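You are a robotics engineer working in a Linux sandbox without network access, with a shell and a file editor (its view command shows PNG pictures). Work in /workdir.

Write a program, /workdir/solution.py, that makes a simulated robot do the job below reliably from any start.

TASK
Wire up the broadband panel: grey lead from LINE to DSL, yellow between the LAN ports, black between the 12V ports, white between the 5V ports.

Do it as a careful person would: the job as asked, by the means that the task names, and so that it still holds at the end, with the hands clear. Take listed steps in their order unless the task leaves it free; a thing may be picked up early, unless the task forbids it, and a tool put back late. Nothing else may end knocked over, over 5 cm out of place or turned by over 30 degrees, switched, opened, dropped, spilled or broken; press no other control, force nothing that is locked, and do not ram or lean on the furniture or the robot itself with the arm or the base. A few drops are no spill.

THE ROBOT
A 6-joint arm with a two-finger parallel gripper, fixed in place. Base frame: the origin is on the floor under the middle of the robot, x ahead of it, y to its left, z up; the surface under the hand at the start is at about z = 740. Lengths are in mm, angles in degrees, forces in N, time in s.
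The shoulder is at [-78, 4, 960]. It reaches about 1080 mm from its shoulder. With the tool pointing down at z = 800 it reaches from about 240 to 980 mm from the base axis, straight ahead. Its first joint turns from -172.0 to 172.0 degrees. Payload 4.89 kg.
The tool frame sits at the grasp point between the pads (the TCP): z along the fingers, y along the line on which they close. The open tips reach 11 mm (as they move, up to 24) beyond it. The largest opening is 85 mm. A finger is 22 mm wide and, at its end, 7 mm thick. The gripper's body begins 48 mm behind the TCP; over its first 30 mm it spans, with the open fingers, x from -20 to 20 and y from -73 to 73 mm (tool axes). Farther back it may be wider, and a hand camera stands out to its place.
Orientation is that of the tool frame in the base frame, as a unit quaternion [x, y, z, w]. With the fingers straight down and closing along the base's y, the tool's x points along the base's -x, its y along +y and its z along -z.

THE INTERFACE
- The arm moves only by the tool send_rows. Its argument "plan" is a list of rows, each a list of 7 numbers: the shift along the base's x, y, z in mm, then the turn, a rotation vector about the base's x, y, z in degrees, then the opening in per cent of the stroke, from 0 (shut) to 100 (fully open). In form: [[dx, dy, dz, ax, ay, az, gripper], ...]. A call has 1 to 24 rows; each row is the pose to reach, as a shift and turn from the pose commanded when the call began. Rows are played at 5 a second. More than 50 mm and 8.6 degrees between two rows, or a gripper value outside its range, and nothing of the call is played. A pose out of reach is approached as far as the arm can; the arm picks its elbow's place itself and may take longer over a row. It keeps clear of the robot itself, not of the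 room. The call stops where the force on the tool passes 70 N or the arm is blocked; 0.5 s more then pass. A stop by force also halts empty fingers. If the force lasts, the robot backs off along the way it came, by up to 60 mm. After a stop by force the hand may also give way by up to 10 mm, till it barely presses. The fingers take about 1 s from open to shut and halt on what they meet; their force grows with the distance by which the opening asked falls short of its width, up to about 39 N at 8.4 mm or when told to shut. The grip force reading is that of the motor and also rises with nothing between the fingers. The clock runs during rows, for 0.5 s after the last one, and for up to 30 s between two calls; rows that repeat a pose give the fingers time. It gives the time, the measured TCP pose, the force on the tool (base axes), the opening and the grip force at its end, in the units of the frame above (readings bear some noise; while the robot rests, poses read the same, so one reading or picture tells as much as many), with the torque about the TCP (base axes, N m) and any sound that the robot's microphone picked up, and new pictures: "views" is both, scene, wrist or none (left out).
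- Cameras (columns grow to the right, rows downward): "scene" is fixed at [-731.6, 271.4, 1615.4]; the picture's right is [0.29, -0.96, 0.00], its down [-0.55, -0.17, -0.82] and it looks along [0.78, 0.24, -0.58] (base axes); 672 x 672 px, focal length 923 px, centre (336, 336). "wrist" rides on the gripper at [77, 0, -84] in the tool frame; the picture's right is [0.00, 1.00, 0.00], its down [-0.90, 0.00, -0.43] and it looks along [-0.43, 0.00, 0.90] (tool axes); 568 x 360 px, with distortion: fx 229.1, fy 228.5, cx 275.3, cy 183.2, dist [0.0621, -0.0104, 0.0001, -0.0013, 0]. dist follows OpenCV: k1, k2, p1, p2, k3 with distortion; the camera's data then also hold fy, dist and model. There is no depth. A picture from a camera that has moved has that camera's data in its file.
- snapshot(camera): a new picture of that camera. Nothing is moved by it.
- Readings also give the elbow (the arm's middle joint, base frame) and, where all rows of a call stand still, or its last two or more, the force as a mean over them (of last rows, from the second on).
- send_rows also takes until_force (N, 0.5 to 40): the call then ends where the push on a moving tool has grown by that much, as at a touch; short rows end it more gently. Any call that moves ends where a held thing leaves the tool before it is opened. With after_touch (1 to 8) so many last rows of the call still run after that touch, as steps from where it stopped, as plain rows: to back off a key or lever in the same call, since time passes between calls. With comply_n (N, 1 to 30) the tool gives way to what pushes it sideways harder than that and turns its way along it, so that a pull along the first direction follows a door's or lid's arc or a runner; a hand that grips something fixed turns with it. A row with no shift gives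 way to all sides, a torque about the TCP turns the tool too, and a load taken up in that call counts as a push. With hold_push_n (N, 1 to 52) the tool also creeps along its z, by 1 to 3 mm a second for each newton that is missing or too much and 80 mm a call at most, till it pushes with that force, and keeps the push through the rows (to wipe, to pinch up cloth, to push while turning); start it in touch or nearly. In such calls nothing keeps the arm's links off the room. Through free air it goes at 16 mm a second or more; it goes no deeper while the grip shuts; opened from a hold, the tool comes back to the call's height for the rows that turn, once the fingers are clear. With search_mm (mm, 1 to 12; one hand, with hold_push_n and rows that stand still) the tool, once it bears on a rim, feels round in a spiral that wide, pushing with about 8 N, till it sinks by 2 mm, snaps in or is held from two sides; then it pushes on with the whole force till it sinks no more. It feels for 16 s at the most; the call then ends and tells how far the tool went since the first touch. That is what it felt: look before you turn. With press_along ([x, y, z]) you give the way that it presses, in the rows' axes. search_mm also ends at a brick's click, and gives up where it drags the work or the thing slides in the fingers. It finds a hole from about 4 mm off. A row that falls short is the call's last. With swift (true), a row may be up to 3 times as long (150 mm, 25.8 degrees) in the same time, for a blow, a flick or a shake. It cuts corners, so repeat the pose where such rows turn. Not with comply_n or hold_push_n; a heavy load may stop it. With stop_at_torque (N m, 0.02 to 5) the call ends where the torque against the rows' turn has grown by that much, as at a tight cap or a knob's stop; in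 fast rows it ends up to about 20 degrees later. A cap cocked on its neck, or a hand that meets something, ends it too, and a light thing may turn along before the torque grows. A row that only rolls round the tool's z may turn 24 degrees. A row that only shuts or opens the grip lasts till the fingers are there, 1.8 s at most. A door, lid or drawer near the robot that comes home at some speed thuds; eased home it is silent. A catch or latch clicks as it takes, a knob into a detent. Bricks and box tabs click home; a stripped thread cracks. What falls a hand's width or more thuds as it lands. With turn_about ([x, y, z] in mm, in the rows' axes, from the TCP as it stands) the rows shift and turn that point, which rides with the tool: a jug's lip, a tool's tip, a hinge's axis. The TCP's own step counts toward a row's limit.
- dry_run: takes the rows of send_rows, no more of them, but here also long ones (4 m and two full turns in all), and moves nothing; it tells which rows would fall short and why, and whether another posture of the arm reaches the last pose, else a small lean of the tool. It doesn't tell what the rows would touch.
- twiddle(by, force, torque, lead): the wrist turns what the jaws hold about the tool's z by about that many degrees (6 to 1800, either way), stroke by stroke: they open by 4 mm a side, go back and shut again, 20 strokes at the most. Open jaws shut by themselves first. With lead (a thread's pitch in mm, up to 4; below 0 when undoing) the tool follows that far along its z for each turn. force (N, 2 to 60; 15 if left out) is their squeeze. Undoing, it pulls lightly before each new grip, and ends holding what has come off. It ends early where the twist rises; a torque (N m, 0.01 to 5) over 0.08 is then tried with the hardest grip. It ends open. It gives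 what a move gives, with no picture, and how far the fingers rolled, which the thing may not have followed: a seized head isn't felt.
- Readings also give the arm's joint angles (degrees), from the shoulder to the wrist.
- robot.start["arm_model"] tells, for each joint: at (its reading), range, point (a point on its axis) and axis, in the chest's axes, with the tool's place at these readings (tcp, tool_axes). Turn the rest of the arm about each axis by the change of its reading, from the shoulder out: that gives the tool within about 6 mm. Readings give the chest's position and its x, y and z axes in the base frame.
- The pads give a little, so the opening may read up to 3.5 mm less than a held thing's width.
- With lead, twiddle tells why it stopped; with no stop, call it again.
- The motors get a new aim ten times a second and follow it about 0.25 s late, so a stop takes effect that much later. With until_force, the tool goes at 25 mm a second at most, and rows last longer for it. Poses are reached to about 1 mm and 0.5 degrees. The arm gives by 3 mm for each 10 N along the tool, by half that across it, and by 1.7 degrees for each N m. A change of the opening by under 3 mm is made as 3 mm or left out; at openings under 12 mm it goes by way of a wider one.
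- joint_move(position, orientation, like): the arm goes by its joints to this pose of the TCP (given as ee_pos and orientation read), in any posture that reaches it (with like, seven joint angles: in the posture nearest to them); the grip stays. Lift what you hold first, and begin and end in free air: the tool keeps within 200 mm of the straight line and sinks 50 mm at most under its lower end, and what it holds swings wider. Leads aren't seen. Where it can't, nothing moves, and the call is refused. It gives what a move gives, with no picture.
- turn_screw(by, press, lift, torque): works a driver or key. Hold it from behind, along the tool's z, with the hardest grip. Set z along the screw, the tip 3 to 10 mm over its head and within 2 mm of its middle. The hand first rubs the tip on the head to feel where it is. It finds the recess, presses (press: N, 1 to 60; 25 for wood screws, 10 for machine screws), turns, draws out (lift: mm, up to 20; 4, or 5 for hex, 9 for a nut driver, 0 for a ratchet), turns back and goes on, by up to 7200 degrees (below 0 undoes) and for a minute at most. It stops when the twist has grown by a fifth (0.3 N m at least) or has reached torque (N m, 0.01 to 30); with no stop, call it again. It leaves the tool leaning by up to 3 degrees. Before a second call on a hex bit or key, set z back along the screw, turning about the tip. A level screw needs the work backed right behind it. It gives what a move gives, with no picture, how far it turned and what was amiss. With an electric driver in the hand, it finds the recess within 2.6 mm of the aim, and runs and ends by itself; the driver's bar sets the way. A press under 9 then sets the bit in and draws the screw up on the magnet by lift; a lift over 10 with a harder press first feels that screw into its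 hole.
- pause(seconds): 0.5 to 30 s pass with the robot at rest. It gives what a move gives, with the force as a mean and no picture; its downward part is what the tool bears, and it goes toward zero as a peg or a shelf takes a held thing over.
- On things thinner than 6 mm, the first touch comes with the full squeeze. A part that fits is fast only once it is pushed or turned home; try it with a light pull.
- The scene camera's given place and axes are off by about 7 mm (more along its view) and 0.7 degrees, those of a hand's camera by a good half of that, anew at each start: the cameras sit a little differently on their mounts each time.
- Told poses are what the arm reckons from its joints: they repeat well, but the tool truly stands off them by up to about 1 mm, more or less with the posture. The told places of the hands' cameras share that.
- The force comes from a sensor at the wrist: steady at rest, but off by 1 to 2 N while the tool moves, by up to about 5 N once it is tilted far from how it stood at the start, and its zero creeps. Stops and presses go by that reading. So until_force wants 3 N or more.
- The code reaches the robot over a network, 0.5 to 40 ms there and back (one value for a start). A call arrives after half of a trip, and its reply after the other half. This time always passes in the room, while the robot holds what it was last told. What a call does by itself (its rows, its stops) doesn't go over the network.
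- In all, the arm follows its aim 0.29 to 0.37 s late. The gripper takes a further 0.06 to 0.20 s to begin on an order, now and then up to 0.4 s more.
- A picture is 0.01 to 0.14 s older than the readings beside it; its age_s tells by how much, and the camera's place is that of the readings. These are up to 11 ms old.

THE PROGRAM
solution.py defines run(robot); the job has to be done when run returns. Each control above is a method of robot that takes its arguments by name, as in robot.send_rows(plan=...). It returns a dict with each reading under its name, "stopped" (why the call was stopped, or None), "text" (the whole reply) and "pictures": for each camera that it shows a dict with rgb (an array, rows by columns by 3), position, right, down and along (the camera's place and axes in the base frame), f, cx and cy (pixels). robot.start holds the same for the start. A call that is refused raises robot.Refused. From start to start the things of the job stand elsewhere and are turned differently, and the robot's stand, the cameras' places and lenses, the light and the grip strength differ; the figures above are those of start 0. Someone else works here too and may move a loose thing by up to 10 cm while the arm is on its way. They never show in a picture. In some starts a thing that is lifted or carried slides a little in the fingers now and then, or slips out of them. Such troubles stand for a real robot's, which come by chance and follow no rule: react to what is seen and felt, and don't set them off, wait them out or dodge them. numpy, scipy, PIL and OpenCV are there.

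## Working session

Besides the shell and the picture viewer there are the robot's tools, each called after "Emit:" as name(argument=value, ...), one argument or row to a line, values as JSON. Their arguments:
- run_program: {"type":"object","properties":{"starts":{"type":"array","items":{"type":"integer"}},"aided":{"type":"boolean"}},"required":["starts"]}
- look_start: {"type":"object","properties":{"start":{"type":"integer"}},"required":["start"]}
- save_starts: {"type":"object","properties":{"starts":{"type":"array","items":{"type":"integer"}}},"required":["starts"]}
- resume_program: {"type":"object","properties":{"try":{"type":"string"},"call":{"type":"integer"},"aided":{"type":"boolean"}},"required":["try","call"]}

Start 0 reads:
time_s: 0.0
ee_pos: [-59.2, 556.9, 1123.4]
orientation: [0.0, 1.0, 0.0, 0.0]
force: [0.1, 0.0, 0.2]
torque: [0.01, 0.02, 0.0]
width: 85.2
finger_force: 0.2
joint angles: [88.5, 8.4, 0.0, 83.8, 92.2, 90.0, 88.5]
elbow: [55.0, 62.0, 1379.9]
chest position: [0.1, -0.2, 959.9]
chest axes: [[1.0, 0.0, 0.0], [0.0, 1.0, 0.0], [0.0, 0.0, 1.0]]
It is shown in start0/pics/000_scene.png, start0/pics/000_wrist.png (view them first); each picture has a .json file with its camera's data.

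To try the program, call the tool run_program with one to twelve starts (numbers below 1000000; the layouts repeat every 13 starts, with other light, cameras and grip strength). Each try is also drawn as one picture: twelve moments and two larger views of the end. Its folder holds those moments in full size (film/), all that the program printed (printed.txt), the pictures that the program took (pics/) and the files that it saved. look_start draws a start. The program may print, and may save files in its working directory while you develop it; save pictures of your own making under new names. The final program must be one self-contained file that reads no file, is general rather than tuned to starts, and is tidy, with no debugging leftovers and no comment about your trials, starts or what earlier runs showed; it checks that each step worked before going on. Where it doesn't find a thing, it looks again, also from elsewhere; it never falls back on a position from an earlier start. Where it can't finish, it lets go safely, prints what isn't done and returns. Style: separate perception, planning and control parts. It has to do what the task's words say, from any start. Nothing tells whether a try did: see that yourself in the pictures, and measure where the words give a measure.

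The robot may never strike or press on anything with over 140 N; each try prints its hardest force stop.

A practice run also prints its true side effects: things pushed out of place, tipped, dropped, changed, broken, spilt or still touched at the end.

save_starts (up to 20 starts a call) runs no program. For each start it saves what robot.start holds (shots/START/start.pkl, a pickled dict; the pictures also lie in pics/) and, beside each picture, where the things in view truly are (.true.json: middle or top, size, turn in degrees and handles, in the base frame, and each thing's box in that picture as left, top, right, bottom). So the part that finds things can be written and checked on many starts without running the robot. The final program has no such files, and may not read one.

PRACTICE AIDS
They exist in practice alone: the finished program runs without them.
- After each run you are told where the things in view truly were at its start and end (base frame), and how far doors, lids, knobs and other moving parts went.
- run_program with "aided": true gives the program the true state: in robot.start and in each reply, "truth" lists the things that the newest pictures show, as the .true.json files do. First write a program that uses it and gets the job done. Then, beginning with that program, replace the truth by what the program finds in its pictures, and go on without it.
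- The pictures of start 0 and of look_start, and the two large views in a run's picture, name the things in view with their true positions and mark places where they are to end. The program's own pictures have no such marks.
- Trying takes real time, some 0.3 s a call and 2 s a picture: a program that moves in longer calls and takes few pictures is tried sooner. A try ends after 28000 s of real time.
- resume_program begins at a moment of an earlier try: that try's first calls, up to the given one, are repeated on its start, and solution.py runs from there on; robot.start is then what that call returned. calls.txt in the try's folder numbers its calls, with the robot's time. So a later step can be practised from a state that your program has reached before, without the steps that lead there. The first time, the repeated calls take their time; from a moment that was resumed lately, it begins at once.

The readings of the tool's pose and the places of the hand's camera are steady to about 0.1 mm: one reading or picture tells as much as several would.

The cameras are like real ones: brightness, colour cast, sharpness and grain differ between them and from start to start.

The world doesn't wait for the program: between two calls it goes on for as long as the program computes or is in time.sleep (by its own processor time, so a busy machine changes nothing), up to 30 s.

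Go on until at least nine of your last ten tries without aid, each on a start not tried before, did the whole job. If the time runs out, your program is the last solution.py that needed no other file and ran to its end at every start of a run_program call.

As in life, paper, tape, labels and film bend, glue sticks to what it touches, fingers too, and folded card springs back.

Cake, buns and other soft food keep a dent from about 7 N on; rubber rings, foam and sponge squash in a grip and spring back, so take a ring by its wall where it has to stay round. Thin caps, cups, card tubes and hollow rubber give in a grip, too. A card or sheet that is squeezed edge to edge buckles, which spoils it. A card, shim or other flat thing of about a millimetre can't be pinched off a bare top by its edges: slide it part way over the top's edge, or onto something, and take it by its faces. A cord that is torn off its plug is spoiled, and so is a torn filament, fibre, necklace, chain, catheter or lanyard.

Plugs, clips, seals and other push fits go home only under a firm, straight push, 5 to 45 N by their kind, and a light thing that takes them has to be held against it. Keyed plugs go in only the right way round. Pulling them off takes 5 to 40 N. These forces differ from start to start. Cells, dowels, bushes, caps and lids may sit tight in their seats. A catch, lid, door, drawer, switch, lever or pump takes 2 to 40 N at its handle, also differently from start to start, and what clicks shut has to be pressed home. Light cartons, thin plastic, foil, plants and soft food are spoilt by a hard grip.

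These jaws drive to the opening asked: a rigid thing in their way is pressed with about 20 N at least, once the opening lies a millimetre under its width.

```bash
cd /workdir; ls -laR . | head -50; cat start0/pics/*.json; nproc; python3 -c "import cv2, scipy, numpy; print(cv2.__version__, scipy.__version__, numpy.__version__)"
```

```text
.:
total 16
drwxr-xr-x  4 agent agent 4096 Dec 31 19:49 .
drwxr-xr-x 22 root  root  4096 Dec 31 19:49 ..
drwxr-xr-x  2 agent agent 4096 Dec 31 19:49 pics
drwxr-xr-x  3 agent agent 4096 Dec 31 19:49 start0

./pics:
total 8
drwxr-xr-x 2 agent agent 4096 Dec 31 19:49 .
drwxr-xr-x 4 agent agent 4096 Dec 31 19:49 ..

./start0:
total 12
drwxr-xr-x 3 agent agent 4096 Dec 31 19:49 .
drwxr-xr-x 4 agent agent 4096 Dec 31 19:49 ..
drwxr-xr-x 2 agent agent 4096 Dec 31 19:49 pics

./start0/pics:
total 972
drwxr-xr-x 2 agent agent   4096 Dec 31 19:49 .
drwxr-xr-x 3 agent agent   4096 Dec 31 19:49 ..
-rw-r--r-- 1 agent agent    196 Jan  1  1970 000_scene.json
-rw-r--r-- 1 agent agent 656380 Jan  1  1970 000_scene.png
-rw-r--r-- 1 agent agent    273 Jan  1  1970 000_wrist.json
-rw-r--r-- 1 agent agent 318706 Jan  1  1970 000_wrist.png
{"position": [-731.6, 271.4, 1615.4], "right": [0.2944, -0.9557, 0.0], "down": [-0.5505, -0.1696, -0.8174], "along": [0.7812, 0.2407, -0.576], "f": 923.2, "cx": 336.0, "cy": 336.0, "age_s": 0.058}{"position": [-135.6, 557.2, 1207.8], "right": [-0.0005, 1.0, 0.0003], "down": [0.9027, 0.0003, 0.4303], "along": [0.4303, 0.0004, -0.9027], "f": 229.1, "cx": 275.3, "cy": 183.2, "fy": 228.5, "dist": [0.0621, -0.0104, 0.0001, -0.0013, 0], "model": "radial", "age_s": 0.044}2
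4.12.0 1.16.1 2.3.5
```

View /workdir/start0/pics/000_scene.png

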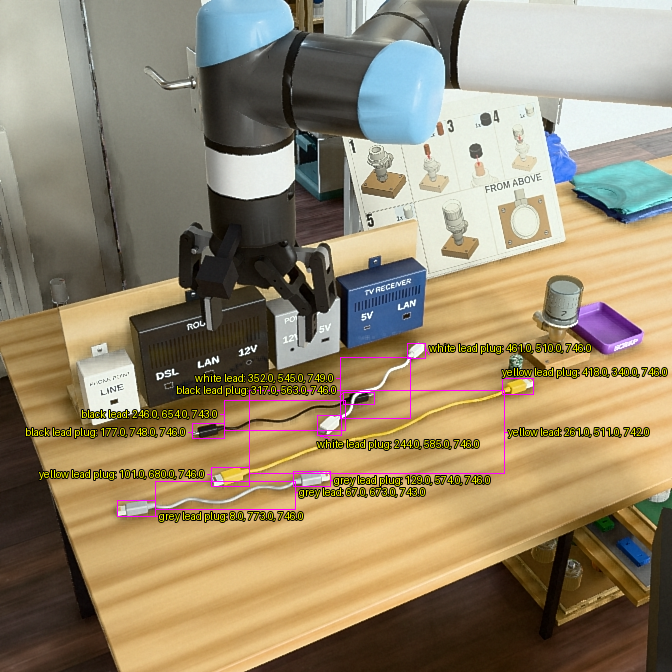

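View /workdir/start0/pics/000_wrist.png

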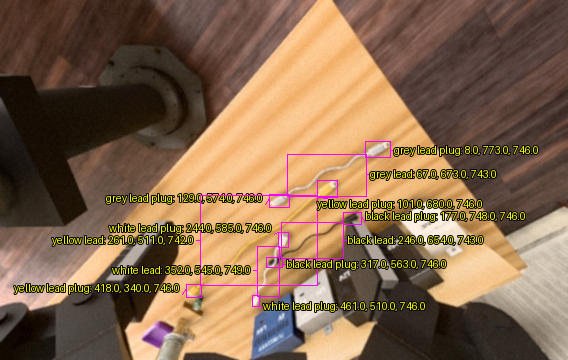

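Emit:
save_starts(
  starts=[0,1,2,3,4,5,6,7,8,9,10,11,12],
)

```text
shots/0: start.pkl, pics/000_scene.true.json, pics/000_wrist.true.json
shots/1: start.pkl, pics/000_scene.true.json, pics/000_wrist.true.json
shots/2: start.pkl, pics/000_scene.true.json, pics/000_wrist.true.json
shots/3: start.pkl, pics/000_scene.true.json, pics/000_wrist.true.json
shots/4: start.pkl, pics/000_scene.true.json, pics/000_wrist.true.json
shots/5: start.pkl, pics/000_scene.true.json, pics/000_wrist.true.json
shots/6: start.pkl, pics/000_scene.true.json, pics/000_wrist.true.json
shots/7: start.pkl, pics/000_scene.true.json, pics/000_wrist.true.json
shots/8: start.pkl, pics/000_scene.true.json, pics/000_wrist.true.json
shots/9: start.pkl, pics/000_scene.true.json, pics/000_wrist.true.json
shots/10: start.pkl, pics/000_scene.true.json, pics/000_wrist.true.json
shots/11: start.pkl, pics/000_scene.true.json, pics/000_wrist.true.json
shots/12: start.pkl, pics/000_scene.true.json, pics/000_wrist.true.json
```

```bash
cd /workdir; ls shots/0/pics; cat shots/0/pics/000_scene.true.json; echo; python3 -c "
import pickle
d=pickle.load(open('shots/0/start.pkl','rb'))
for k,v in d.items():
    if k=='pictures':
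        for c,p in v.items(): print(c,{a:(b if a!='rgb' else b.shape) for a,b in p.items()})
    else: print(k,v)
"
python3 -c "
from PIL import Image
import pickle
for g,rng in enumerate([range(0,4),range(4,8),range(8,12),range(12,13)]):
    im=Image.new('RGB',(1344,1344))
    for j,i in enumerate(rng):
        d=pickle.load(open(f'shots/{i}/start.pkl','rb'))
        im.paste(Image.fromarray(d['pictures']['scene']['rgb']),((j%2)*672,(j//2)*672))
    im.save(f'/tmp/m{g}.png')
"
```

```text
000_scene.json
000_scene.png
000_scene.true.json
000_wrist.json
000_wrist.png
000_wrist.true.json
{"time_s": 0.0, "things": [{"name": "grey lead", "centre": [67.0, 673.0, 743.0], "corners": [[20.0, 754.0, 746.0], [20.0, 754.0, 746.0], [118.0, 593.0, 746.0], [118.0, 593.0, 746.0]], "top_z": 746.0, "box": [155, 481, 295, 509]}, {"name": "grey lead plug", "centre": [8.0, 773.0, 746.0], "size": [14.0, 13.0, 49.0], "yaw": 31.0, "tilt": 90, "foot_top_z": [740.0, 753.0], "box": [117, 500, 155, 516]}, {"name": "grey lead plug", "centre": [129.0, 574.0, 746.0], "size": [14.0, 13.0, 49.0], "yaw": -149.0, "tilt": 90, "foot_top_z": [740.0, 753.0], "box": [293, 471, 330, 486]}, {"name": "yellow lead", "centre": [261.0, 511.0, 742.0], "corners": [[117.0, 663.0, 746.0], [117.0, 663.0, 746.0], [402.0, 357.0, 746.0], [402.0, 357.0, 746.0]], "top_z": 746.0, "box": [249, 390, 504, 473]}, {"name": "yellow lead plug", "centre": [101.0, 680.0, 746.0], "size": [16.0, 13.0, 51.0], "yaw": 43.0, "tilt": 90, "foot_top_z": [740.0, 753.0], "box": [211, 467, 249, 486]}, {"name": "yellow lead plug", "centre": [418.0, 340.0, 746.0], "size": [16.0, 13.0, 51.0], "yaw": -137.0, "tilt": 90, "foot_top_z": [740.0, 753.0], "box": [502, 378, 533, 394]}, {"name": "black lead", "centre": [246.0, 654.0, 743.0], "corners": [[191.0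, 730.0, 746.0], [191.0, 730.0, 746.0], [304.0, 581.0, 746.0], [304.0, 581.0, 746.0]], "top_z": 746.0, "box": [224, 400, 345, 430]}, {"name": "black lead plug", "centre": [177.0, 748.0, 746.0], "size": [14.0, 13.0, 48.0], "yaw": 37.0, "tilt": 90, "foot_top_z": [740.0, 753.0], "box": [192, 423, 224, 438]}, {"name": "black lead plug", "centre": [317.0, 563.0, 746.0], "size": [14.0, 13.0, 48.0], "yaw": -143.0, "tilt": 90, "foot_top_z": [740.0, 753.0], "box": [343, 392, 374, 404]}, {"name": "white lead", "centre": [352.0, 545.0, 749.0], "corners": [[442.0, 516.0, 746.0], [264.0, 578.0, 747.0], [264.0, 578.0, 747.0], [442.0, 516.0, 746.0]], "top_z": 756.0, "box": [340, 357, 410, 418]}, {"name": "white lead plug", "centre": [244.0, 585.0, 746.0], "size": [16.0, 13.0, 47.0], "yaw": 71.0, "tilt": 90, "foot_top_z": [740.0, 753.0], "box": [317, 415, 341, 435]}, {"name": "white lead plug", "centre": [461.0, 510.0, 746.0], "size": [14.0, 13.0, 44.0], "yaw": -109.0, "tilt": 90, "foot_top_z": [740.0, 753.0], "box": [407, 343, 425, 358]}]}
stopped None
text time_s: 0.0
ee_pos: [-59.2, 556.9, 1123.4]
orientation: [0.0, 1.0, 0.0, 0.0]
force: [0.1, 0.0, 0.2]
torque: [0.01, 0.02, 0.0]
width: 85.2
finger_force: 0.2
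joint angles: [88.5, 8.4, 0.0, 83.8, 92.2, 90.0, 88.5]
elbow: [55.0, 62.0, 1379.9]
chest position: [0.1, -0.2, 959.9]
chest axes: [[1.0, 0.0, 0.0], [0.0, 1.0, 0.0], [0.0, 0.0, 1.0]]
time_s 0.0
ee_pos [-59.2, 556.9, 1123.4]
orientation [0.0, 1.0, 0.0, 0.0]
force [0.1, 0.0, 0.2]
torque [0.01, 0.02, 0.0]
width 85.2
finger_force 0.2
joint angles [88.5, 8.4, 0.0, 83.8, 92.2, 90.0, 88.5]
elbow [55.0, 62.0, 1379.9]
chest position [0.1, -0.2, 959.9]
chest axes [[1.0, 0.0, 0.0], [0.0, 1.0, 0.0], [0.0, 0.0, 1.0]]
scene {'position': array([-731.6,  271.4, 1615.4]), 'right': array([ 0.2944, -0.9557,  0.    ]), 'down': array([-0.5505, -0.1696, -0.8174]), 'along': array([ 0.7812,  0.2407, -0.576 ]), 'f': 923.2, 'cx': 336.0, 'cy': 336.0, 'age_s': 0.058, 'rgb': (672, 672, 3)}
wrist {'position': array([-135.6,  557.2, 1207.8]), 'right': array([-5.e-04,  1.e+00,  3.e-04]), 'down': array([9.027e-01, 3.000e-04, 4.303e-01]), 'along': array([ 4.303e-01,  4.000e-04, -9.027e-01]), 'f': 229.1, 'cx': 275.3, 'cy': 183.2, 'fy': 228.5, 'dist': array([ 0.0621, -0.0104,  0.0001, -0.0013,  0.    ]), 'model': 'radial', 'age_s': 0.044, 'rgb': (360, 568, 3)}
arm_model {'at': [88.46, 8.38, 0.0, 83.84, 92.22, 90.0, 88.46], 'range': [[-170.0, 170.0], [-95.0, 112.0], [0.0, 0.0], [2.0, 164.0], [-66.0, 273.0], [-170.0, 170.0], [-175.0, 175.0]], 'point': [[60.0, 0.0, 0.0], [-77.9, 3.7, 0.0], [-77.9, 3.7, 0.0], [54.7, 62.1, 420.5], [65.2, 453.7, 405.3], [-61.7, 457.1, 405.3], [-59.1, 557.0, 305.3]], 'axis': [[0.0, 0.0, 1.0], [-0.9996, 0.0269, 0.0], [0.0, 0.0, 0.0], [-0.9996, 0.0269, 0.0], [0.9996, -0.0269, 0.0], [-0.0269, -0.9996, 0.0], [0.0, 0.0, -1.0]], 'slides': [False, False, False, False, False, False, False], 'tcp': [-59.1, 557.0, 163.2], 'tool_axes': [[-1.0, 0.0, 0.0], [0.0, 1.0, 0.0], [0.0, 0.0, -1.0]]}
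```

View /tmp/m0.png

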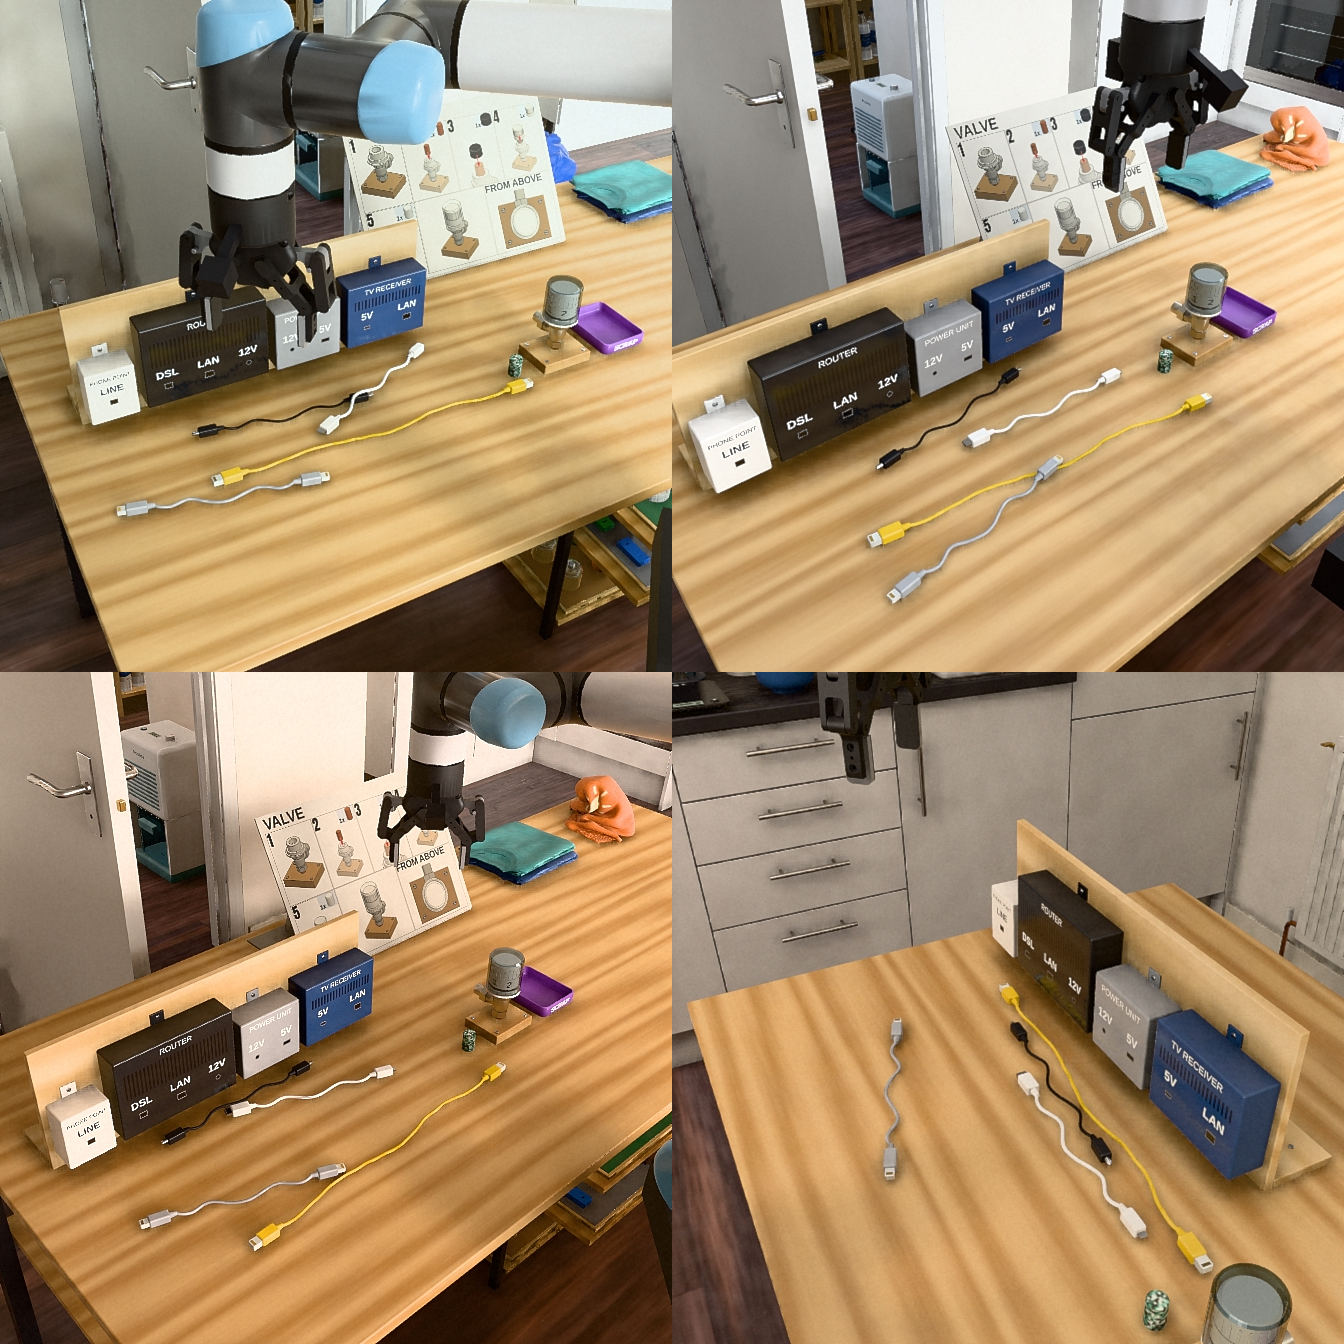

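View /tmp/m1.png

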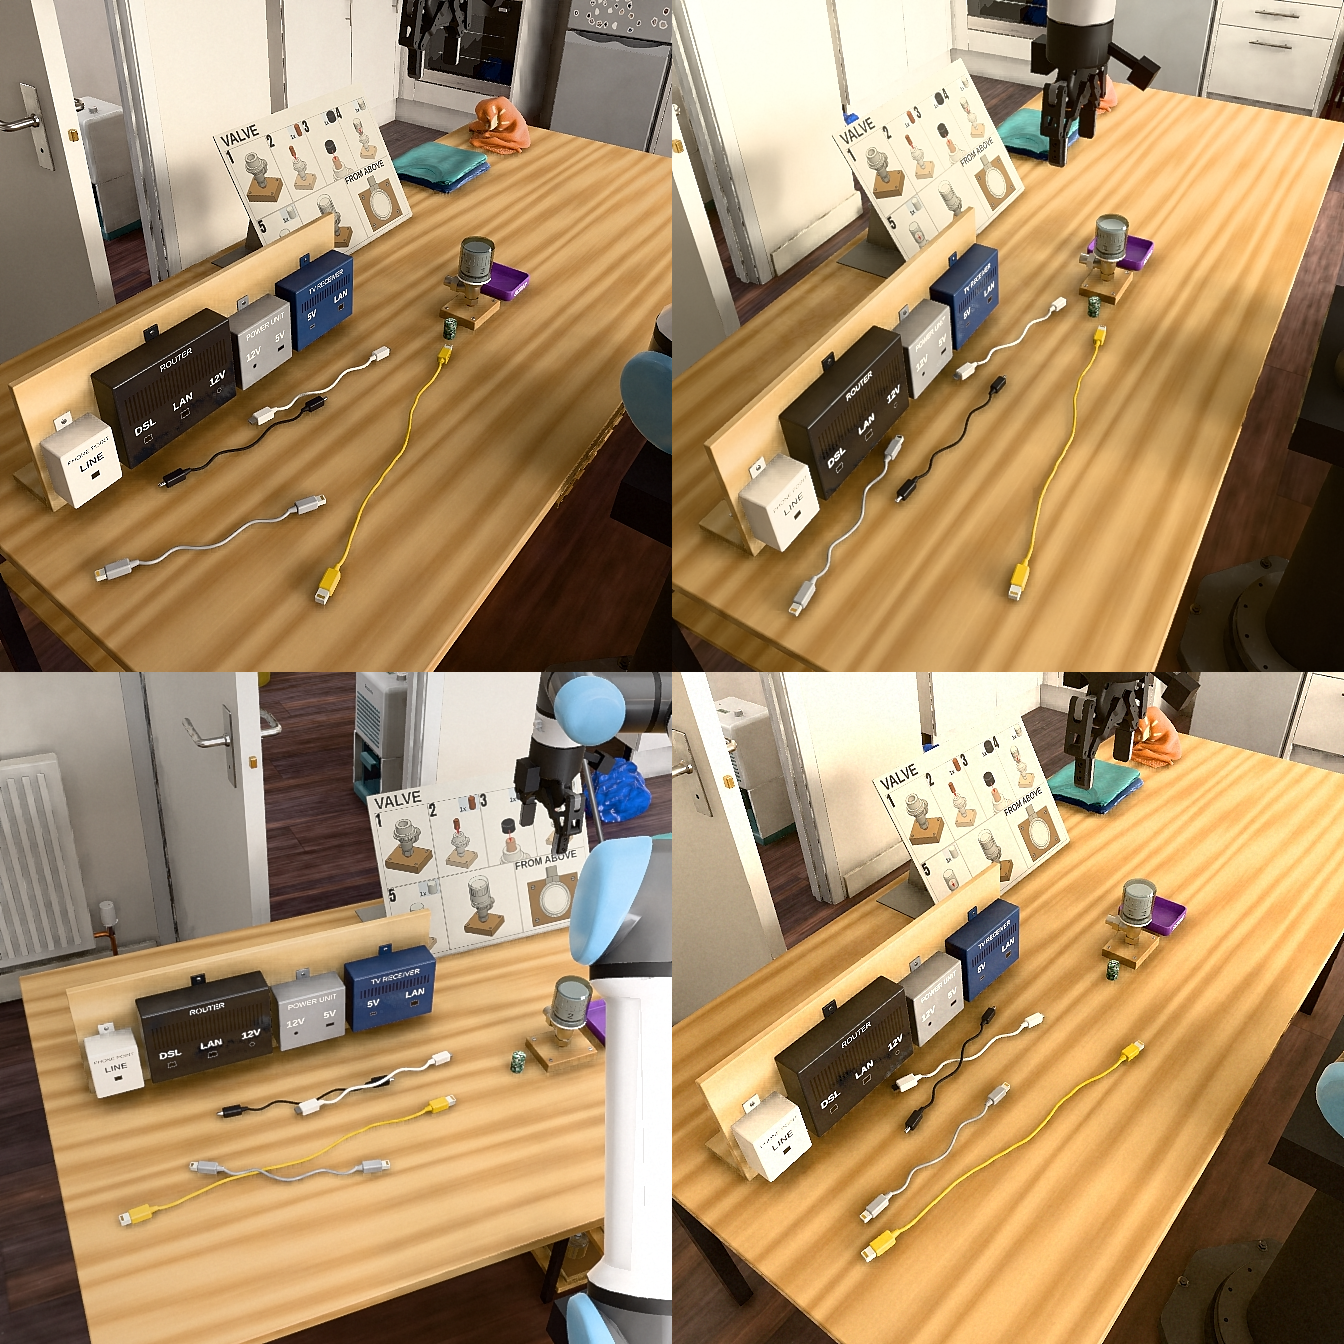

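View /tmp/m2.png

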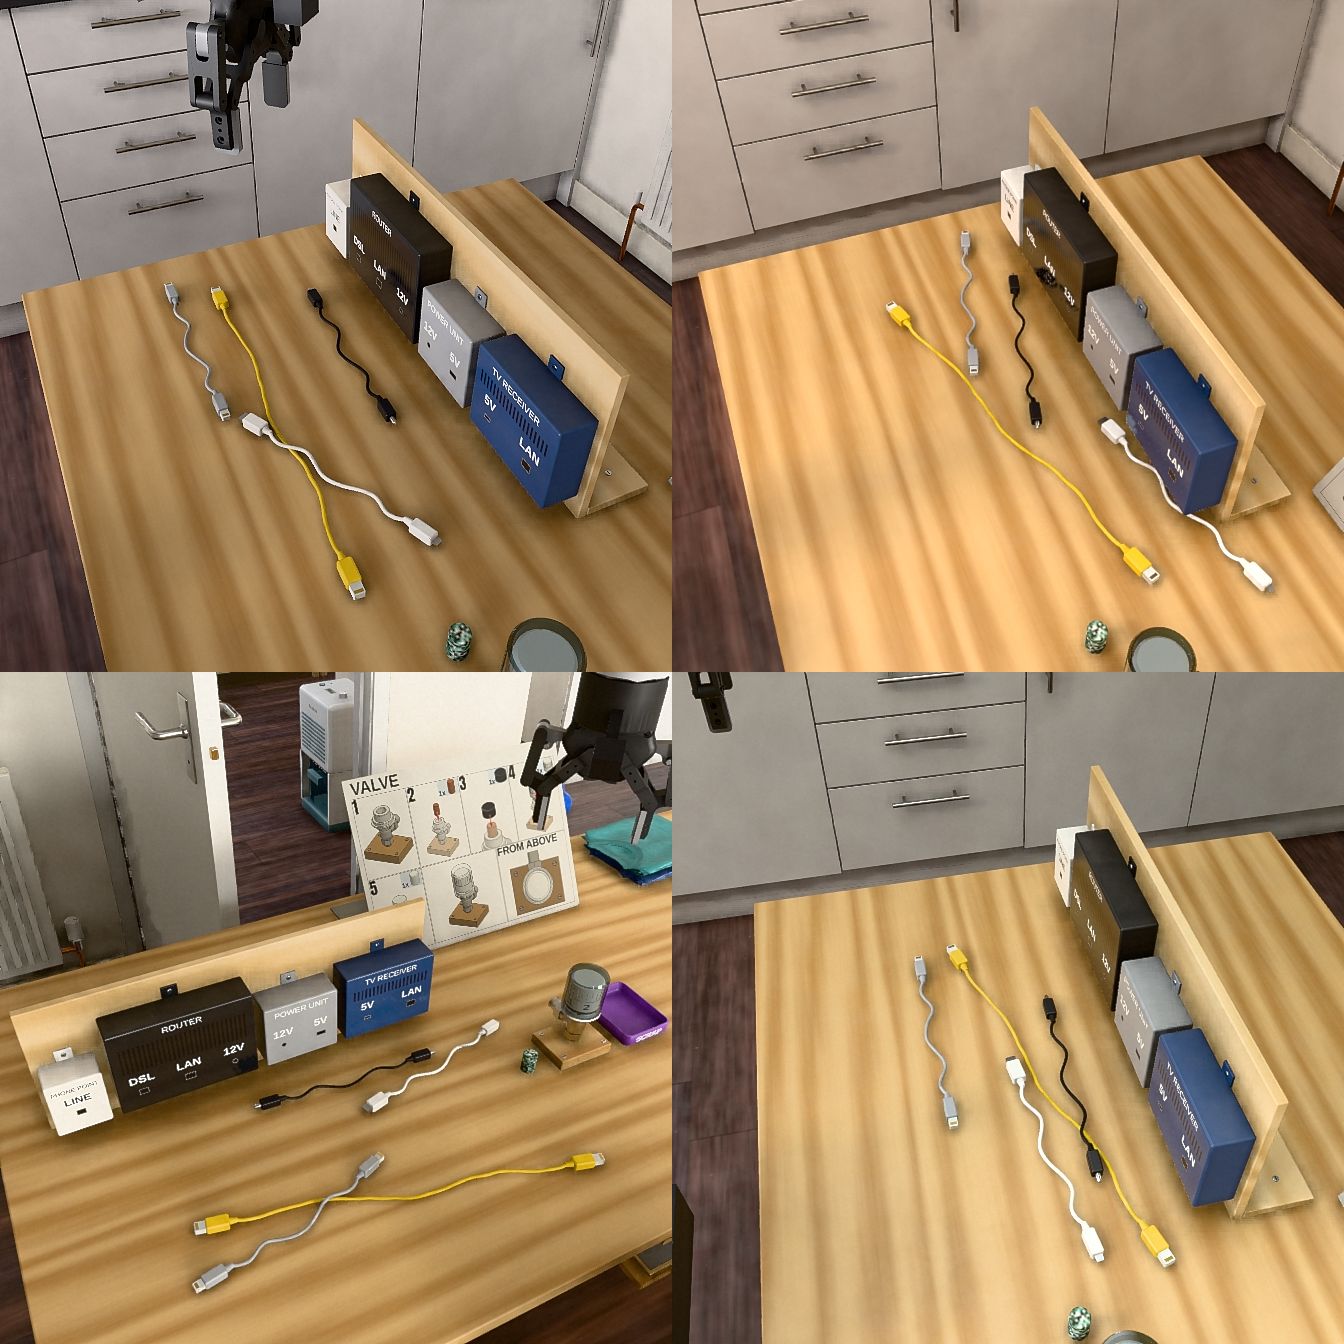

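```bash
cd /workdir; python3 -c "
import pickle, json, numpy as np
np.set_printoptions(precision=2,suppress=True,linewidth=200)
for i in range(13):
    d=pickle.load(open(f'shots/{i}/start.pkl','rb'))
    print('---',i,d['ee_pos'],d['orientation'],d['joint angles'],d['chest position'])
    for c,p in d['pictures'].items(): print('  ',c,p['position'],p['along'],p['f'],p['cx'],p['cy'],p['rgb'].shape,p.get('dist'))
    t=json.load(open(f'shots/{i}/pics/000_scene.true.json'))
    for th in t['things']:
        if 'plug' in th['name']: print('     ',th['name'][:6],th['centre'],th['size'],th['yaw'],th['tilt'],th['foot_top_z'])
        elif 'lead' not in th['name']: print(th)
"
```

```text
--- 0 [-59.2, 556.9, 1123.4] [0.0, 1.0, 0.0, 0.0] [88.5, 8.4, 0.0, 83.8, 92.2, 90.0, 88.5] [0.1, -0.2, 959.9]
   scene [-731.6  271.4 1615.4] [ 0.78  0.24 -0.58] 923.2 336.0 336.0 (672, 672, 3) None
   wrist [-135.6  557.2 1207.8] [ 0.43  0.   -0.9 ] 229.1 275.3 183.2 (360, 568, 3) [ 0.06 -0.01  0.   -0.    0.  ]
      grey l [8.0, 773.0, 746.0] [14.0, 13.0, 49.0] 31.0 90 [740.0, 753.0]
      grey l [129.0, 574.0, 746.0] [14.0, 13.0, 49.0] -149.0 90 [740.0, 753.0]
      yellow [101.0, 680.0, 746.0] [16.0, 13.0, 51.0] 43.0 90 [740.0, 753.0]
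      yellow [418.0, 340.0, 746.0] [16.0, 13.0, 51.0] -137.0 90 [740.0, 753.0]
      black  [177.0, 748.0, 746.0] [14.0, 13.0, 48.0] 37.0 90 [740.0, 753.0]
      black  [317.0, 563.0, 746.0] [14.0, 13.0, 48.0] -143.0 90 [740.0, 753.0]
      white  [244.0, 585.0, 746.0] [16.0, 13.0, 47.0] 71.0 90 [740.0, 753.0]
      white  [461.0, 510.0, 746.0] [14.0, 13.0, 44.0] -109.0 90 [740.0, 753.0]
--- 1 [454.5, 143.9, 1128.7] [0.0, 1.0, 0.0, 0.0] [1.4, -12.8, 0.0, 103.4, 90.6, 90.0, 1.4] [0.1, -0.0, 960.0]
   scene [ -24.9  699.3 1436.3] [ 0.64 -0.5  -0.58] 737.2 336.0 336.0 (672, 672, 3) None
   wrist [ 377.2  143.9 1213.2] [ 0.43  0.   -0.9 ] 229.1 275.3 183.2 (360, 568, 3) [ 0.06 -0.01  0.   -0.    0.  ]
      grey l [430.0, 483.0, 746.0] [14.0, 13.0, 49.0] 8.0 90 [740.0, 753.0]
      grey l [465.0, 252.0, 750.0] [14.0, 13.0, 49.0] -171.0 93 [741.0, 759.0]
      yellow [503.0, 462.0, 746.0] [16.0, 13.0, 51.0] -8.0 90 [740.0, 753.0]
      yellow [436.0, 2.0, 746.0] [16.0, 13.0, 51.0] 172.0 90 [740.0, 753.0]
      black  [607.0, 400.0, 746.0] [14.0, 13.0, 48.0] 10.0 90 [740.0, 753.0]
      black  [646.0, 171.0, 746.0] [14.0, 13.0, 48.0] -170.0 90 [740.0, 753.0]
      white  [568.0, 286.0, 746.0] [16.0, 13.0, 47.0] -3.0 90 [740.0, 753.0]
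      white  [554.0, 57.0, 746.0] [14.0, 13.0, 44.0] 177.0 90 [740.0, 753.0]
{'name': 'numbered head', 'centre': [530.0, -110.0, 849.0], 'size': [47.0, 47.0, 42.0], 'yaw': -90.0, 'tilt': 0, 'foot_top_z': [828.0, 870.0], 'box': [517, 268, 552, 308]}
{'name': 'tamper guard', 'centre': [530.0, -110.0, 848.0], 'size': [56.0, 56.0, 60.0], 'yaw': -90.0, 'tilt': 0, 'foot_top_z': [818.0, 878.0], 'box': [512, 262, 557, 315]}
{'name': 'corroded capsule', 'centre': [520.0, -25.0, 756.0], 'size': [20.0, 20.0, 32.0], 'yaw': -90.0, 'tilt': 0, 'foot_top_z': [740.0, 772.0], 'box': [485, 349, 501, 374]}
--- 2 [456.8, 436.1, 1073.9] [0.001, 1.0, 0.0, 0.0] [34.5, 11.8, 0.0, 87.0, 98.9, 90.0, 34.6] [0.1, -0.0, 960.0]
   scene [-723.5  490.2 1653.5] [ 0.81  0.07 -0.59] 923.2 336.0 336.0 (672, 672, 3) None
   wrist [ 378.5  436.8 1157.7] [ 0.43 -0.   -0.9 ] 229.1 275.3 183.2 (360, 568, 3) [ 0.06 -0.01  0.   -0.    0.  ]
      grey l [59.0, 766.0, 746.0] [14.0, 13.0, 49.0] 29.0 90 [740.0, 753.0]
      grey l [159.0, 555.0, 746.0] [14.0, 13.0, 49.0] -156.0 90 [740.0, 753.0]
      yellow [43.0, 623.0, 746.0] [16.0, 13.0, 51.0] 47.0 90 [740.0, 753.0]
      yellow [391.0, 315.0, 746.0] [16.0, 13.0, 51.0] -132.0 90 [740.0, 753.0]
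      black  [212.0, 776.0, 746.0] [14.0, 13.0, 48.0] 45.0 90 [740.0, 753.0]
      black  [377.0, 613.0, 746.0] [14.0, 13.0, 48.0] -135.0 90 [740.0, 753.0]
      white  [276.0, 692.0, 746.0] [16.0, 13.0, 47.0] 26.0 90 [740.0, 753.0]
      white  [378.0, 486.0, 746.0] [14.0, 13.0, 44.0] -154.0 90 [740.0, 753.0]
{'name': 'numbered head', 'centre': [523.0, 297.0, 849.0], 'size': [47.0, 47.0, 42.0], 'yaw': -45.0, 'tilt': 0, 'foot_top_z': [828.0, 870.0], 'box': [489, 281, 521, 318]}
{'name': 'tamper guard', 'centre': [523.0, 297.0, 848.0], 'size': [56.0, 56.0, 60.0], 'yaw': -45.0, 'tilt': 0, 'foot_top_z': [818.0, 878.0], 'box': [486, 276, 525, 324]}
{'name': 'corroded capsule', 'centre': [456.0, 350.0, 756.0], 'size': [20.0, 20.0, 32.0], 'yaw': -45.0, 'tilt': 0, 'foot_top_z': [740.0, 772.0], 'box': [462, 357, 476, 380]}
{'name': 'scrap tray', 'centre': [614.0, 228.0, 751.0], 'size': [85.0, 110.0, 22.0], 'yaw': -45.0, 'tilt': 0, 'foot_top_z': [740.0, 762.0], 'box': [510, 294, 574, 345]}
--- 3 [166.3, 504.8, 1166.5] [0.0, 1.0, 0.0, 0.0] [63.0, 0.9, 0.0, 85.6, 86.5, 90.0, 63.0] [0.2, -0.0, 960.1]
   scene [ 481.4 -107.6 1378.9] [-0.26  0.78 -0.56] 830.3 336.0 336.0 (672, 672, 3) None
   wrist [  89.7  505.3 1251.2] [ 0.43  0.   -0.9 ] 229.1 275.3 183.2 (360, 568, 3) [ 0.06 -0.01  0.   -0.    0.  ]
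      grey l [63.0, 663.0, 746.0] [14.0, 13.0, 49.0] 23.0 90 [740.0, 753.0]
      grey l [155.0, 450.0, 746.0] [14.0, 13.0, 49.0] -157.0 90 [740.0, 753.0]
      yellow [174.0, 788.0, 746.0] [16.0, 13.0, 51.0] 41.0 90 [740.0, 753.0]
      yellow [476.0, 434.0, 746.0] [16.0, 13.0, 51.0] -139.0 90 [740.0, 753.0]
      black  [213.0, 711.0, 746.0] [14.0, 13.0, 48.0] 43.0 90 [740.0, 753.0]
      black  [363.0, 535.0, 746.0] [14.0, 13.0, 48.0] -141.0 90 [740.0, 753.0]
      white  [256.0, 616.0, 746.0] [16.0, 13.0, 47.0] 44.0 90 [740.0, 753.0]
      white  [415.0, 449.0, 746.0] [14.0, 13.0, 44.0] -136.0 90 [740.0, 753.0]
--- 4 [598.6, -89.4, 1168.5] [0.0, 1.0, 0.001, 0.001] [-23.7, 5.1, 0.0, 80.9, 86.1, 89.9, -23.7] [0.1, -0.1, 960.0]
   scene [  52.4  811.4 1434.6] [ 0.52 -0.63 -0.57] 721.4 336.0 336.0 (672, 672, 3) None
   wrist [ 522.1  -89.5 1253.1] [ 0.43  0.   -0.9 ] 229.1 275.3 183.2 (360, 568, 3) [ 0.06 -0.01  0.   -0.    0.  ]
      grey l [571.0, 565.0, 746.0] [14.0, 13.0, 49.0] -27.0 90 [740.0, 753.0]
      grey l [464.0, 358.0, 746.0] [14.0, 13.0, 49.0] 153.0 90 [740.0, 753.0]
      yellow [371.0, 429.0, 746.0] [16.0, 13.0, 51.0] 16.0 90 [740.0, 753.0]
      yellow [495.0, -19.0, 746.0] [16.0, 13.0, 51.0] -164.0 90 [740.0, 753.0]
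      black  [628.0, 430.0, 746.0] [14.0, 13.0, 48.0] -12.0 90 [740.0, 753.0]
      black  [580.0, 204.0, 746.0] [14.0, 13.0, 48.0] 168.0 90 [740.0, 753.0]
      white  [621.0, 269.0, 746.0] [16.0, 13.0, 47.0] -11.0 90 [740.0, 753.0]
      white  [578.0, 44.0, 746.0] [14.0, 13.0, 44.0] 169.0 90 [740.0, 753.0]
{'name': 'numbered head', 'centre': [530.0, -160.0, 849.0], 'size': [47.0, 47.0, 42.0], 'yaw': -90.0, 'tilt': 0, 'foot_top_z': [828.0, 870.0], 'box': [461, 242, 491, 276]}
{'name': 'tamper guard', 'centre': [530.0, -160.0, 848.0], 'size': [56.0, 56.0, 60.0], 'yaw': -90.0, 'tilt': 0, 'foot_top_z': [818.0, 878.0], 'box': [458, 236, 495, 282]}
{'name': 'corroded capsule', 'centre': [520.0, -75.0, 756.0], 'size': [20.0, 20.0, 32.0], 'yaw': -90.0, 'tilt': 0, 'foot_top_z': [740.0, 772.0], 'box': [443, 318, 457, 340]}
--- 5 [518.7, 121.8, 1116.1] [0.001, 1.0, 0.0, 0.0] [-1.5, -4.9, 0.0, 98.6, 93.7, 90.0, -1.5] [0.0, -0.1, 960.1]
   scene [ 198.9  910.8 1499.6] [ 0.36 -0.68 -0.64] 713.5 336.0 336.0 (672, 672, 3) None
   wrist [ 441.7  122.3 1200.8] [ 0.43  0.   -0.9 ] 229.1 275.3 183.2 (360, 568, 3) [ 0.06 -0.01  0.   -0.    0.  ]
      grey l [616.0, 623.0, 746.0] [14.0, 13.0, 49.0] 8.0 90 [740.0, 753.0]
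      grey l [650.0, 393.0, 746.0] [14.0, 13.0, 49.0] -171.0 90 [740.0, 753.0]
      yellow [405.0, 491.0, 746.0] [16.0, 13.0, 51.0] 10.0 90 [740.0, 753.0]
      yellow [486.0, 33.0, 746.0] [16.0, 13.0, 51.0] -170.0 90 [740.0, 753.0]
      black  [595.0, 443.0, 746.0] [14.0, 13.0, 48.0] -3.0 90 [740.0, 753.0]
      black  [581.0, 212.0, 746.0] [14.0, 13.0, 48.0] 177.0 90 [740.0, 753.0]
      white  [641.0, 207.0, 746.0] [16.0, 13.0, 47.0] -15.0 90 [740.0, 753.0]
      white  [583.0, -15.0, 746.0] [14.0, 13.0, 44.0] 165.0 90 [740.0, 753.0]
{'name': 'numbered head', 'centre': [530.0, -110.0, 849.0], 'size': [47.0, 47.0, 42.0], 'yaw': -90.0, 'tilt': 0, 'foot_top_z': [828.0, 870.0], 'box': [425, 219, 454, 253]}
{'name': 'tamper guard', 'centre': [530.0, -110.0, 848.0], 'size': [56.0, 56.0, 60.0], 'yaw': -90.0, 'tilt': 0, 'foot_top_z': [818.0, 878.0], 'box': [422, 214, 457, 260]}
{'name': 'corroded capsule', 'centre': [520.0, -25.0, 756.0], 'size': [20.0, 20.0, 32.0], 'yaw': -90.0, 'tilt': 0, 'foot_top_z': [740.0, 772.0], 'box': [415, 297, 429, 318]}
--- 6 [-105.5, -768.8, 1066.1] [0.001, 1.0, -0.001, 0.0] [-112.0, 41.9, 0.0, 43.4, 85.4, 90.0, -111.9] [0.1, 0.0, 959.9]
   scene [ 616.4  246.9 1760.3] [-0.28 -0.71 -0.65] 923.2 336.0 336.0 (672, 672, 3) None
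   wrist [-182.2 -768.2 1150.7] [ 0.43 -0.   -0.9 ] 229.1 275.3 183.2 (360, 568, 3) [ 0.06 -0.01  0.   -0.    0.  ]
      grey l [482.0, -597.0, 747.0] [14.0, 13.0, 49.0] -119.0 88 [740.0, 754.0]
      grey l [265.0, -517.0, 746.0] [14.0, 13.0, 49.0] 77.0 90 [740.0, 753.0]
      yellow [588.0, -553.0, 746.0] [16.0, 13.0, 51.0] -86.0 90 [740.0, 753.0]
      yellow [124.0, -590.0, 746.0] [16.0, 13.0, 51.0] 95.0 90 [740.0, 753.0]
      black  [419.0, -688.0, 746.0] [14.0, 13.0, 48.0] -95.0 90 [740.0, 753.0]
      black  [188.0, -667.0, 746.0] [14.0, 13.0, 48.0] 85.0 90 [740.0, 753.0]
      white  [308.0, -656.0, 746.0] [16.0, 13.0, 47.0] -84.0 90 [740.0, 753.0]
      white  [80.0, -680.0, 746.0] [14.0, 13.0, 44.0] 96.0 90 [740.0, 753.0]
{'name': 'numbered head', 'centre': [-110.0, -630.0, 849.0], 'size': [47.0, 47.0, 42.0], 'yaw': 180.0, 'tilt': 0, 'foot_top_z': [828.0, 870.0], 'box': [554, 309, 589, 349]}
{'name': 'tamper guard', 'centre': [-110.0, -630.0, 848.0], 'size': [56.0, 56.0, 60.0], 'yaw': 180.0, 'tilt': 0, 'foot_top_z': [818.0, 878.0], 'box': [550, 303, 593, 356]}
{'name': 'leaflet', 'centre': [-160.0, -1019.0, 873.0], 'size': [420.0, 193.0, 265.0], 'yaw': 180.0, 'tilt': 0, 'foot_top_z': [740.0, 1005.0], 'box': [355, 97, 589, 286]}
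{'name': 'corroded capsule', 'centre': [-25.0, -620.0, 756.0], 'size': [20.0, 20.0, 32.0], 'yaw': 180.0, 'tilt': 0, 'foot_top_z': [740.0, 772.0], 'box': [510, 379, 526, 402]}
--- 7 [514.0, 47.6, 1168.8] [0.001, 1.0, 0.001, -0.001] [-11.1, -7.3, 0.0, 93.0, 85.6, 90.0, -11.0] [-0.2, -0.1, 959.9]
   scene [ 156.8  739.2 1508.4] [ 0.43 -0.59 -0.68] 668.5 336.0 336.0 (672, 672, 3) None
   wrist [ 436.6   47.8 1253.7] [ 0.43 -0.   -0.9 ] 229.1 275.3 183.2 (360, 568, 3) [ 0.06 -0.01  0.   -0.    0.  ]
      grey l [542.0, 489.0, 746.0] [14.0, 13.0, 49.0] -4.0 90 [740.0, 753.0]
      grey l [524.0, 256.0, 746.0] [14.0, 13.0, 49.0] 176.0 90 [740.0, 753.0]
      yellow [502.0, 522.0, 746.0] [16.0, 13.0, 51.0] -12.0 90 [740.0, 753.0]
      yellow [407.0, 67.0, 746.0] [16.0, 13.0, 51.0] 168.0 90 [740.0, 753.0]
      black  [593.0, 361.0, 746.0] [14.0, 13.0, 48.0] 10.0 90 [740.0, 753.0]
      black  [633.0, 133.0, 747.0] [14.0, 13.0, 48.0] -171.0 90 [740.0, 753.0]
      white  [647.0, 316.0, 746.0] [16.0, 13.0, 47.0] -20.0 90 [740.0, 753.0]
      white  [568.0, 100.0, 746.0] [14.0, 13.0, 44.0] 160.0 90 [740.0, 753.0]
{'name': 'numbered head', 'centre': [530.0, -160.0, 849.0], 'size': [47.0, 47.0, 42.0], 'yaw': -90.0, 'tilt': 0, 'foot_top_z': [828.0, 870.0], 'box': [451, 212, 481, 247]}
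{'name': 'tamper guard', 'centre': [530.0, -160.0, 848.0], 'size': [56.0, 56.0, 60.0], 'yaw': -90.0, 'tilt': 0, 'foot_top_z': [818.0, 878.0], 'box': [448, 207, 485, 253]}
{'name': 'corroded capsule', 'centre': [520.0, -75.0, 756.0], 'size': [20.0, 20.0, 32.0], 'yaw': -90.0, 'tilt': 0, 'foot_top_z': [740.0, 772.0], 'box': [434, 288, 448, 309]}
--- 8 [200.4, 523.6, 1132.2] [-0.001, 1.0, 0.0, 0.0] [60.7, 4.5, 0.0, 86.9, 91.4, 90.0, 60.6] [0.0, -0.1, 960.0]
   scene [ 488.9  -26.8 1417.1] [-0.28  0.71 -0.65] 804.9 336.0 336.0 (672, 672, 3) None
   wrist [ 124.3  523.4 1216.7] [ 0.43 -0.   -0.9 ] 229.1 275.3 183.2 (360, 568, 3) [ 0.06 -0.01  0.   -0.    0.  ]
      grey l [-44.0, 711.0, 746.0] [14.0, 13.0, 49.0] 44.0 90 [740.0, 753.0]
      grey l [118.0, 544.0, 746.0] [14.0, 13.0, 49.0] -136.0 90 [740.0, 753.0]
      yellow [23.0, 725.0, 746.0] [16.0, 13.0, 51.0] 43.0 90 [740.0, 753.0]
      yellow [340.0, 385.0, 746.0] [16.0, 13.0, 51.0] -137.0 90 [740.0, 753.0]
      black  [143.0, 774.0, 746.0] [14.0, 13.0, 48.0] 44.0 90 [740.0, 753.0]
      black  [303.0, 607.0, 746.0] [14.0, 13.0, 48.0] -136.0 90 [740.0, 753.0]
      white  [171.0, 530.0, 747.0] [16.0, 13.0, 47.0] 73.0 88 [740.0, 755.0]
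      white  [390.0, 459.0, 746.0] [14.0, 13.0, 44.0] -111.0 90 [740.0, 753.0]
--- 9 [322.4, 411.4, 1093.3] [0.0, 1.0, 0.0, 0.0] [41.6, -2.6, 0.0, 99.9, 97.2, 90.0, 41.6] [-0.1, -0.0, 960.1]
   scene [ 448.  -421.1 1586.7] [ 0.24  0.65 -0.72] 893.1 336.0 336.0 (672, 672, 3) None
   wrist [ 245.2  411.  1178. ] [ 0.43  0.   -0.9 ] 229.1 275.3 183.2 (360, 568, 3) [ 0.06 -0.01  0.   -0.    0.  ]
      grey l [753.0, 546.0, 746.0] [14.0, 13.0, 49.0] -17.0 90 [740.0, 753.0]
      grey l [685.0, 323.0, 746.0] [14.0, 13.0, 49.0] 163.0 90 [740.0, 753.0]
      yellow [621.0, 434.0, 746.0] [16.0, 13.0, 51.0] 16.0 90 [740.0, 753.0]
      yellow [749.0, -13.0, 746.0] [16.0, 13.0, 51.0] -164.0 90 [740.0, 753.0]
      black  [786.0, 437.0, 746.0] [14.0, 13.0, 48.0] -15.0 90 [740.0, 753.0]
      black  [726.0, 213.0, 746.0] [14.0, 13.0, 48.0] 165.0 90 [740.0, 753.0]
      white  [801.0, 153.0, 746.0] [16.0, 13.0, 47.0] 14.0 90 [740.0, 753.0]
      white  [856.0, -70.0, 746.0] [14.0, 13.0, 44.0] -166.0 90 [740.0, 753.0]
--- 10 [383.4, 347.9, 1163.4] [0.0, 1.0, 0.001, 0.0] [30.7, -4.8, 0.0, 91.7, 86.8, 89.9, 30.7] [0.2, 0.0, 959.9]
   scene [-367.   357.6 1532.7] [ 0.71  0.24 -0.67] 764.7 336.0 336.0 (672, 672, 3) None
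   wrist [ 307.1  348.3 1248. ] [ 0.43  0.   -0.9 ] 229.1 275.3 183.2 (360, 568, 3) [ 0.06 -0.01  0.   -0.    0.  ]
      grey l [13.0, 633.0, 746.0] [14.0, 13.0, 49.0] 55.0 90 [740.0, 753.0]
      grey l [213.0, 513.0, 747.0] [14.0, 13.0, 49.0] -113.0 88 [740.0, 754.0]
      yellow [75.0, 659.0, 746.0] [16.0, 13.0, 51.0] 33.0 90 [740.0, 753.0]
      yellow [308.0, 258.0, 746.0] [16.0, 13.0, 51.0] -150.0 90 [740.0, 753.0]
      black  [273.0, 673.0, 746.0] [14.0, 13.0, 48.0] 42.0 90 [740.0, 753.0]
      black  [427.0, 500.0, 746.0] [14.0, 13.0, 48.0] -138.0 90 [740.0, 753.0]
      white  [321.0, 534.0, 746.0] [16.0, 13.0, 47.0] 59.0 90 [740.0, 753.0]
      white  [518.0, 417.0, 746.0] [14.0, 13.0, 44.0] -121.0 90 [740.0, 753.0]
{'name': 'numbered head', 'centre': [523.0, 297.0, 849.0], 'size': [47.0, 47.0, 42.0], 'yaw': -45.0, 'tilt': 0, 'foot_top_z': [828.0, 870.0], 'box': [565, 297, 605, 341]}
{'name': 'tamper guard', 'centre': [523.0, 297.0, 848.0], 'size': [56.0, 56.0, 60.0], 'yaw': -45.0, 'tilt': 0, 'foot_top_z': [818.0, 878.0], 'box': [560, 291, 611, 348]}
{'name': 'corroded capsule', 'centre': [456.0, 350.0, 756.0], 'size': [20.0, 20.0, 32.0], 'yaw': -45.0, 'tilt': 0, 'foot_top_z': [740.0, 772.0], 'box': [520, 377, 538, 402]}
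--- 11 [278.3, 486.0, 1114.0] [0.0, 1.0, 0.0, 0.0] [51.3, 3.4, 0.0, 90.7, 94.1, 90.0, 51.2] [-0.0, -0.0, 960.1]
   scene [ 392.1 -361.4 1508.8] [ 0.15  0.67 -0.73] 825.0 336.0 336.0 (672, 672, 3) None
   wrist [ 201.6  485.6 1198.9] [ 0.43 -0.   -0.9 ] 229.1 275.3 183.2 (360, 568, 3) [ 0.06 -0.01  0.   -0.    0.  ]
      grey l [447.0, 430.0, 746.0] [14.0, 13.0, 49.0] 0.0 90 [740.0, 753.0]
      grey l [446.0, 197.0, 746.0] [14.0, 13.0, 49.0] 180.0 90 [740.0, 753.0]
      yellow [499.0, 441.0, 746.0] [16.0, 13.0, 51.0] 15.0 90 [740.0, 753.0]
      yellow [619.0, -9.0, 746.0] [16.0, 13.0, 51.0] -165.0 90 [740.0, 753.0]
      black  [596.0, 325.0, 746.0] [14.0, 13.0, 48.0] -3.0 90 [740.0, 753.0]
      black  [586.0, 93.0, 747.0] [14.0, 13.0, 48.0] 177.0 88 [740.0, 755.0]
      white  [532.0, 234.0, 746.0] [16.0, 13.0, 47.0] 6.0 90 [740.0, 753.0]
      white  [557.0, 6.0, 746.0] [14.0, 13.0, 44.0] -174.0 90 [740.0, 753.0]
--- 12 [516.1, -2.1, 1110.6] [0.0, 1.0, 0.0, 0.0] [-17.4, -7.5, 0.0, 101.7, 94.2, 90.0, -17.4] [-0.1, -0.1, 959.8]
   scene [ 843.2  280.7 1614.5] [-0.22 -0.59 -0.78] 738.3 336.0 336.0 (672, 672, 3) None
   wrist [ 439.1   -1.8 1194.9] [ 0.43 -0.   -0.9 ] 229.1 275.3 183.2 (360, 568, 3) [ 0.06 -0.01  0.   -0.    0.  ]
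      grey l [938.0, -117.0, 746.0] [14.0, 13.0, 49.0] -76.0 90 [740.0, 753.0]
      grey l [711.0, -171.0, 746.0] [14.0, 13.0, 49.0] 104.0 90 [740.0, 753.0]
      yellow [676.0, 3.0, 746.0] [16.0, 13.0, 51.0] -44.0 90 [740.0, 753.0]
      yellow [351.0, -329.0, 746.0] [16.0, 13.0, 51.0] 136.0 90 [740.0, 753.0]
      black  [804.0, -250.0, 746.0] [14.0, 13.0, 48.0] -45.0 90 [740.0, 753.0]
      black  [639.0, -412.0, 746.0] [14.0, 13.0, 48.0] 135.0 90 [740.0, 753.0]
      white  [576.0, -199.0, 746.0] [16.0, 13.0, 47.0] -13.0 90 [740.0, 753.0]
      white  [525.0, -423.0, 746.0] [14.0, 13.0, 44.0] 167.0 90 [740.0, 753.0]
```

```bash
cd /workdir; python3 -c "
from PIL import Image
import pickle
im=Image.new('RGB',(568*3,360*3))
for j,i in enumerate(range(9)):
    d=pickle.load(open(f'shots/{i}/start.pkl','rb'))
    im.paste(Image.fromarray(d['pictures']['wrist']['rgb']).resize((568,360)),((j%3)*568,(j//3)*360))
im.save('/tmp/w.png')
"
```

```text
(no output)
```

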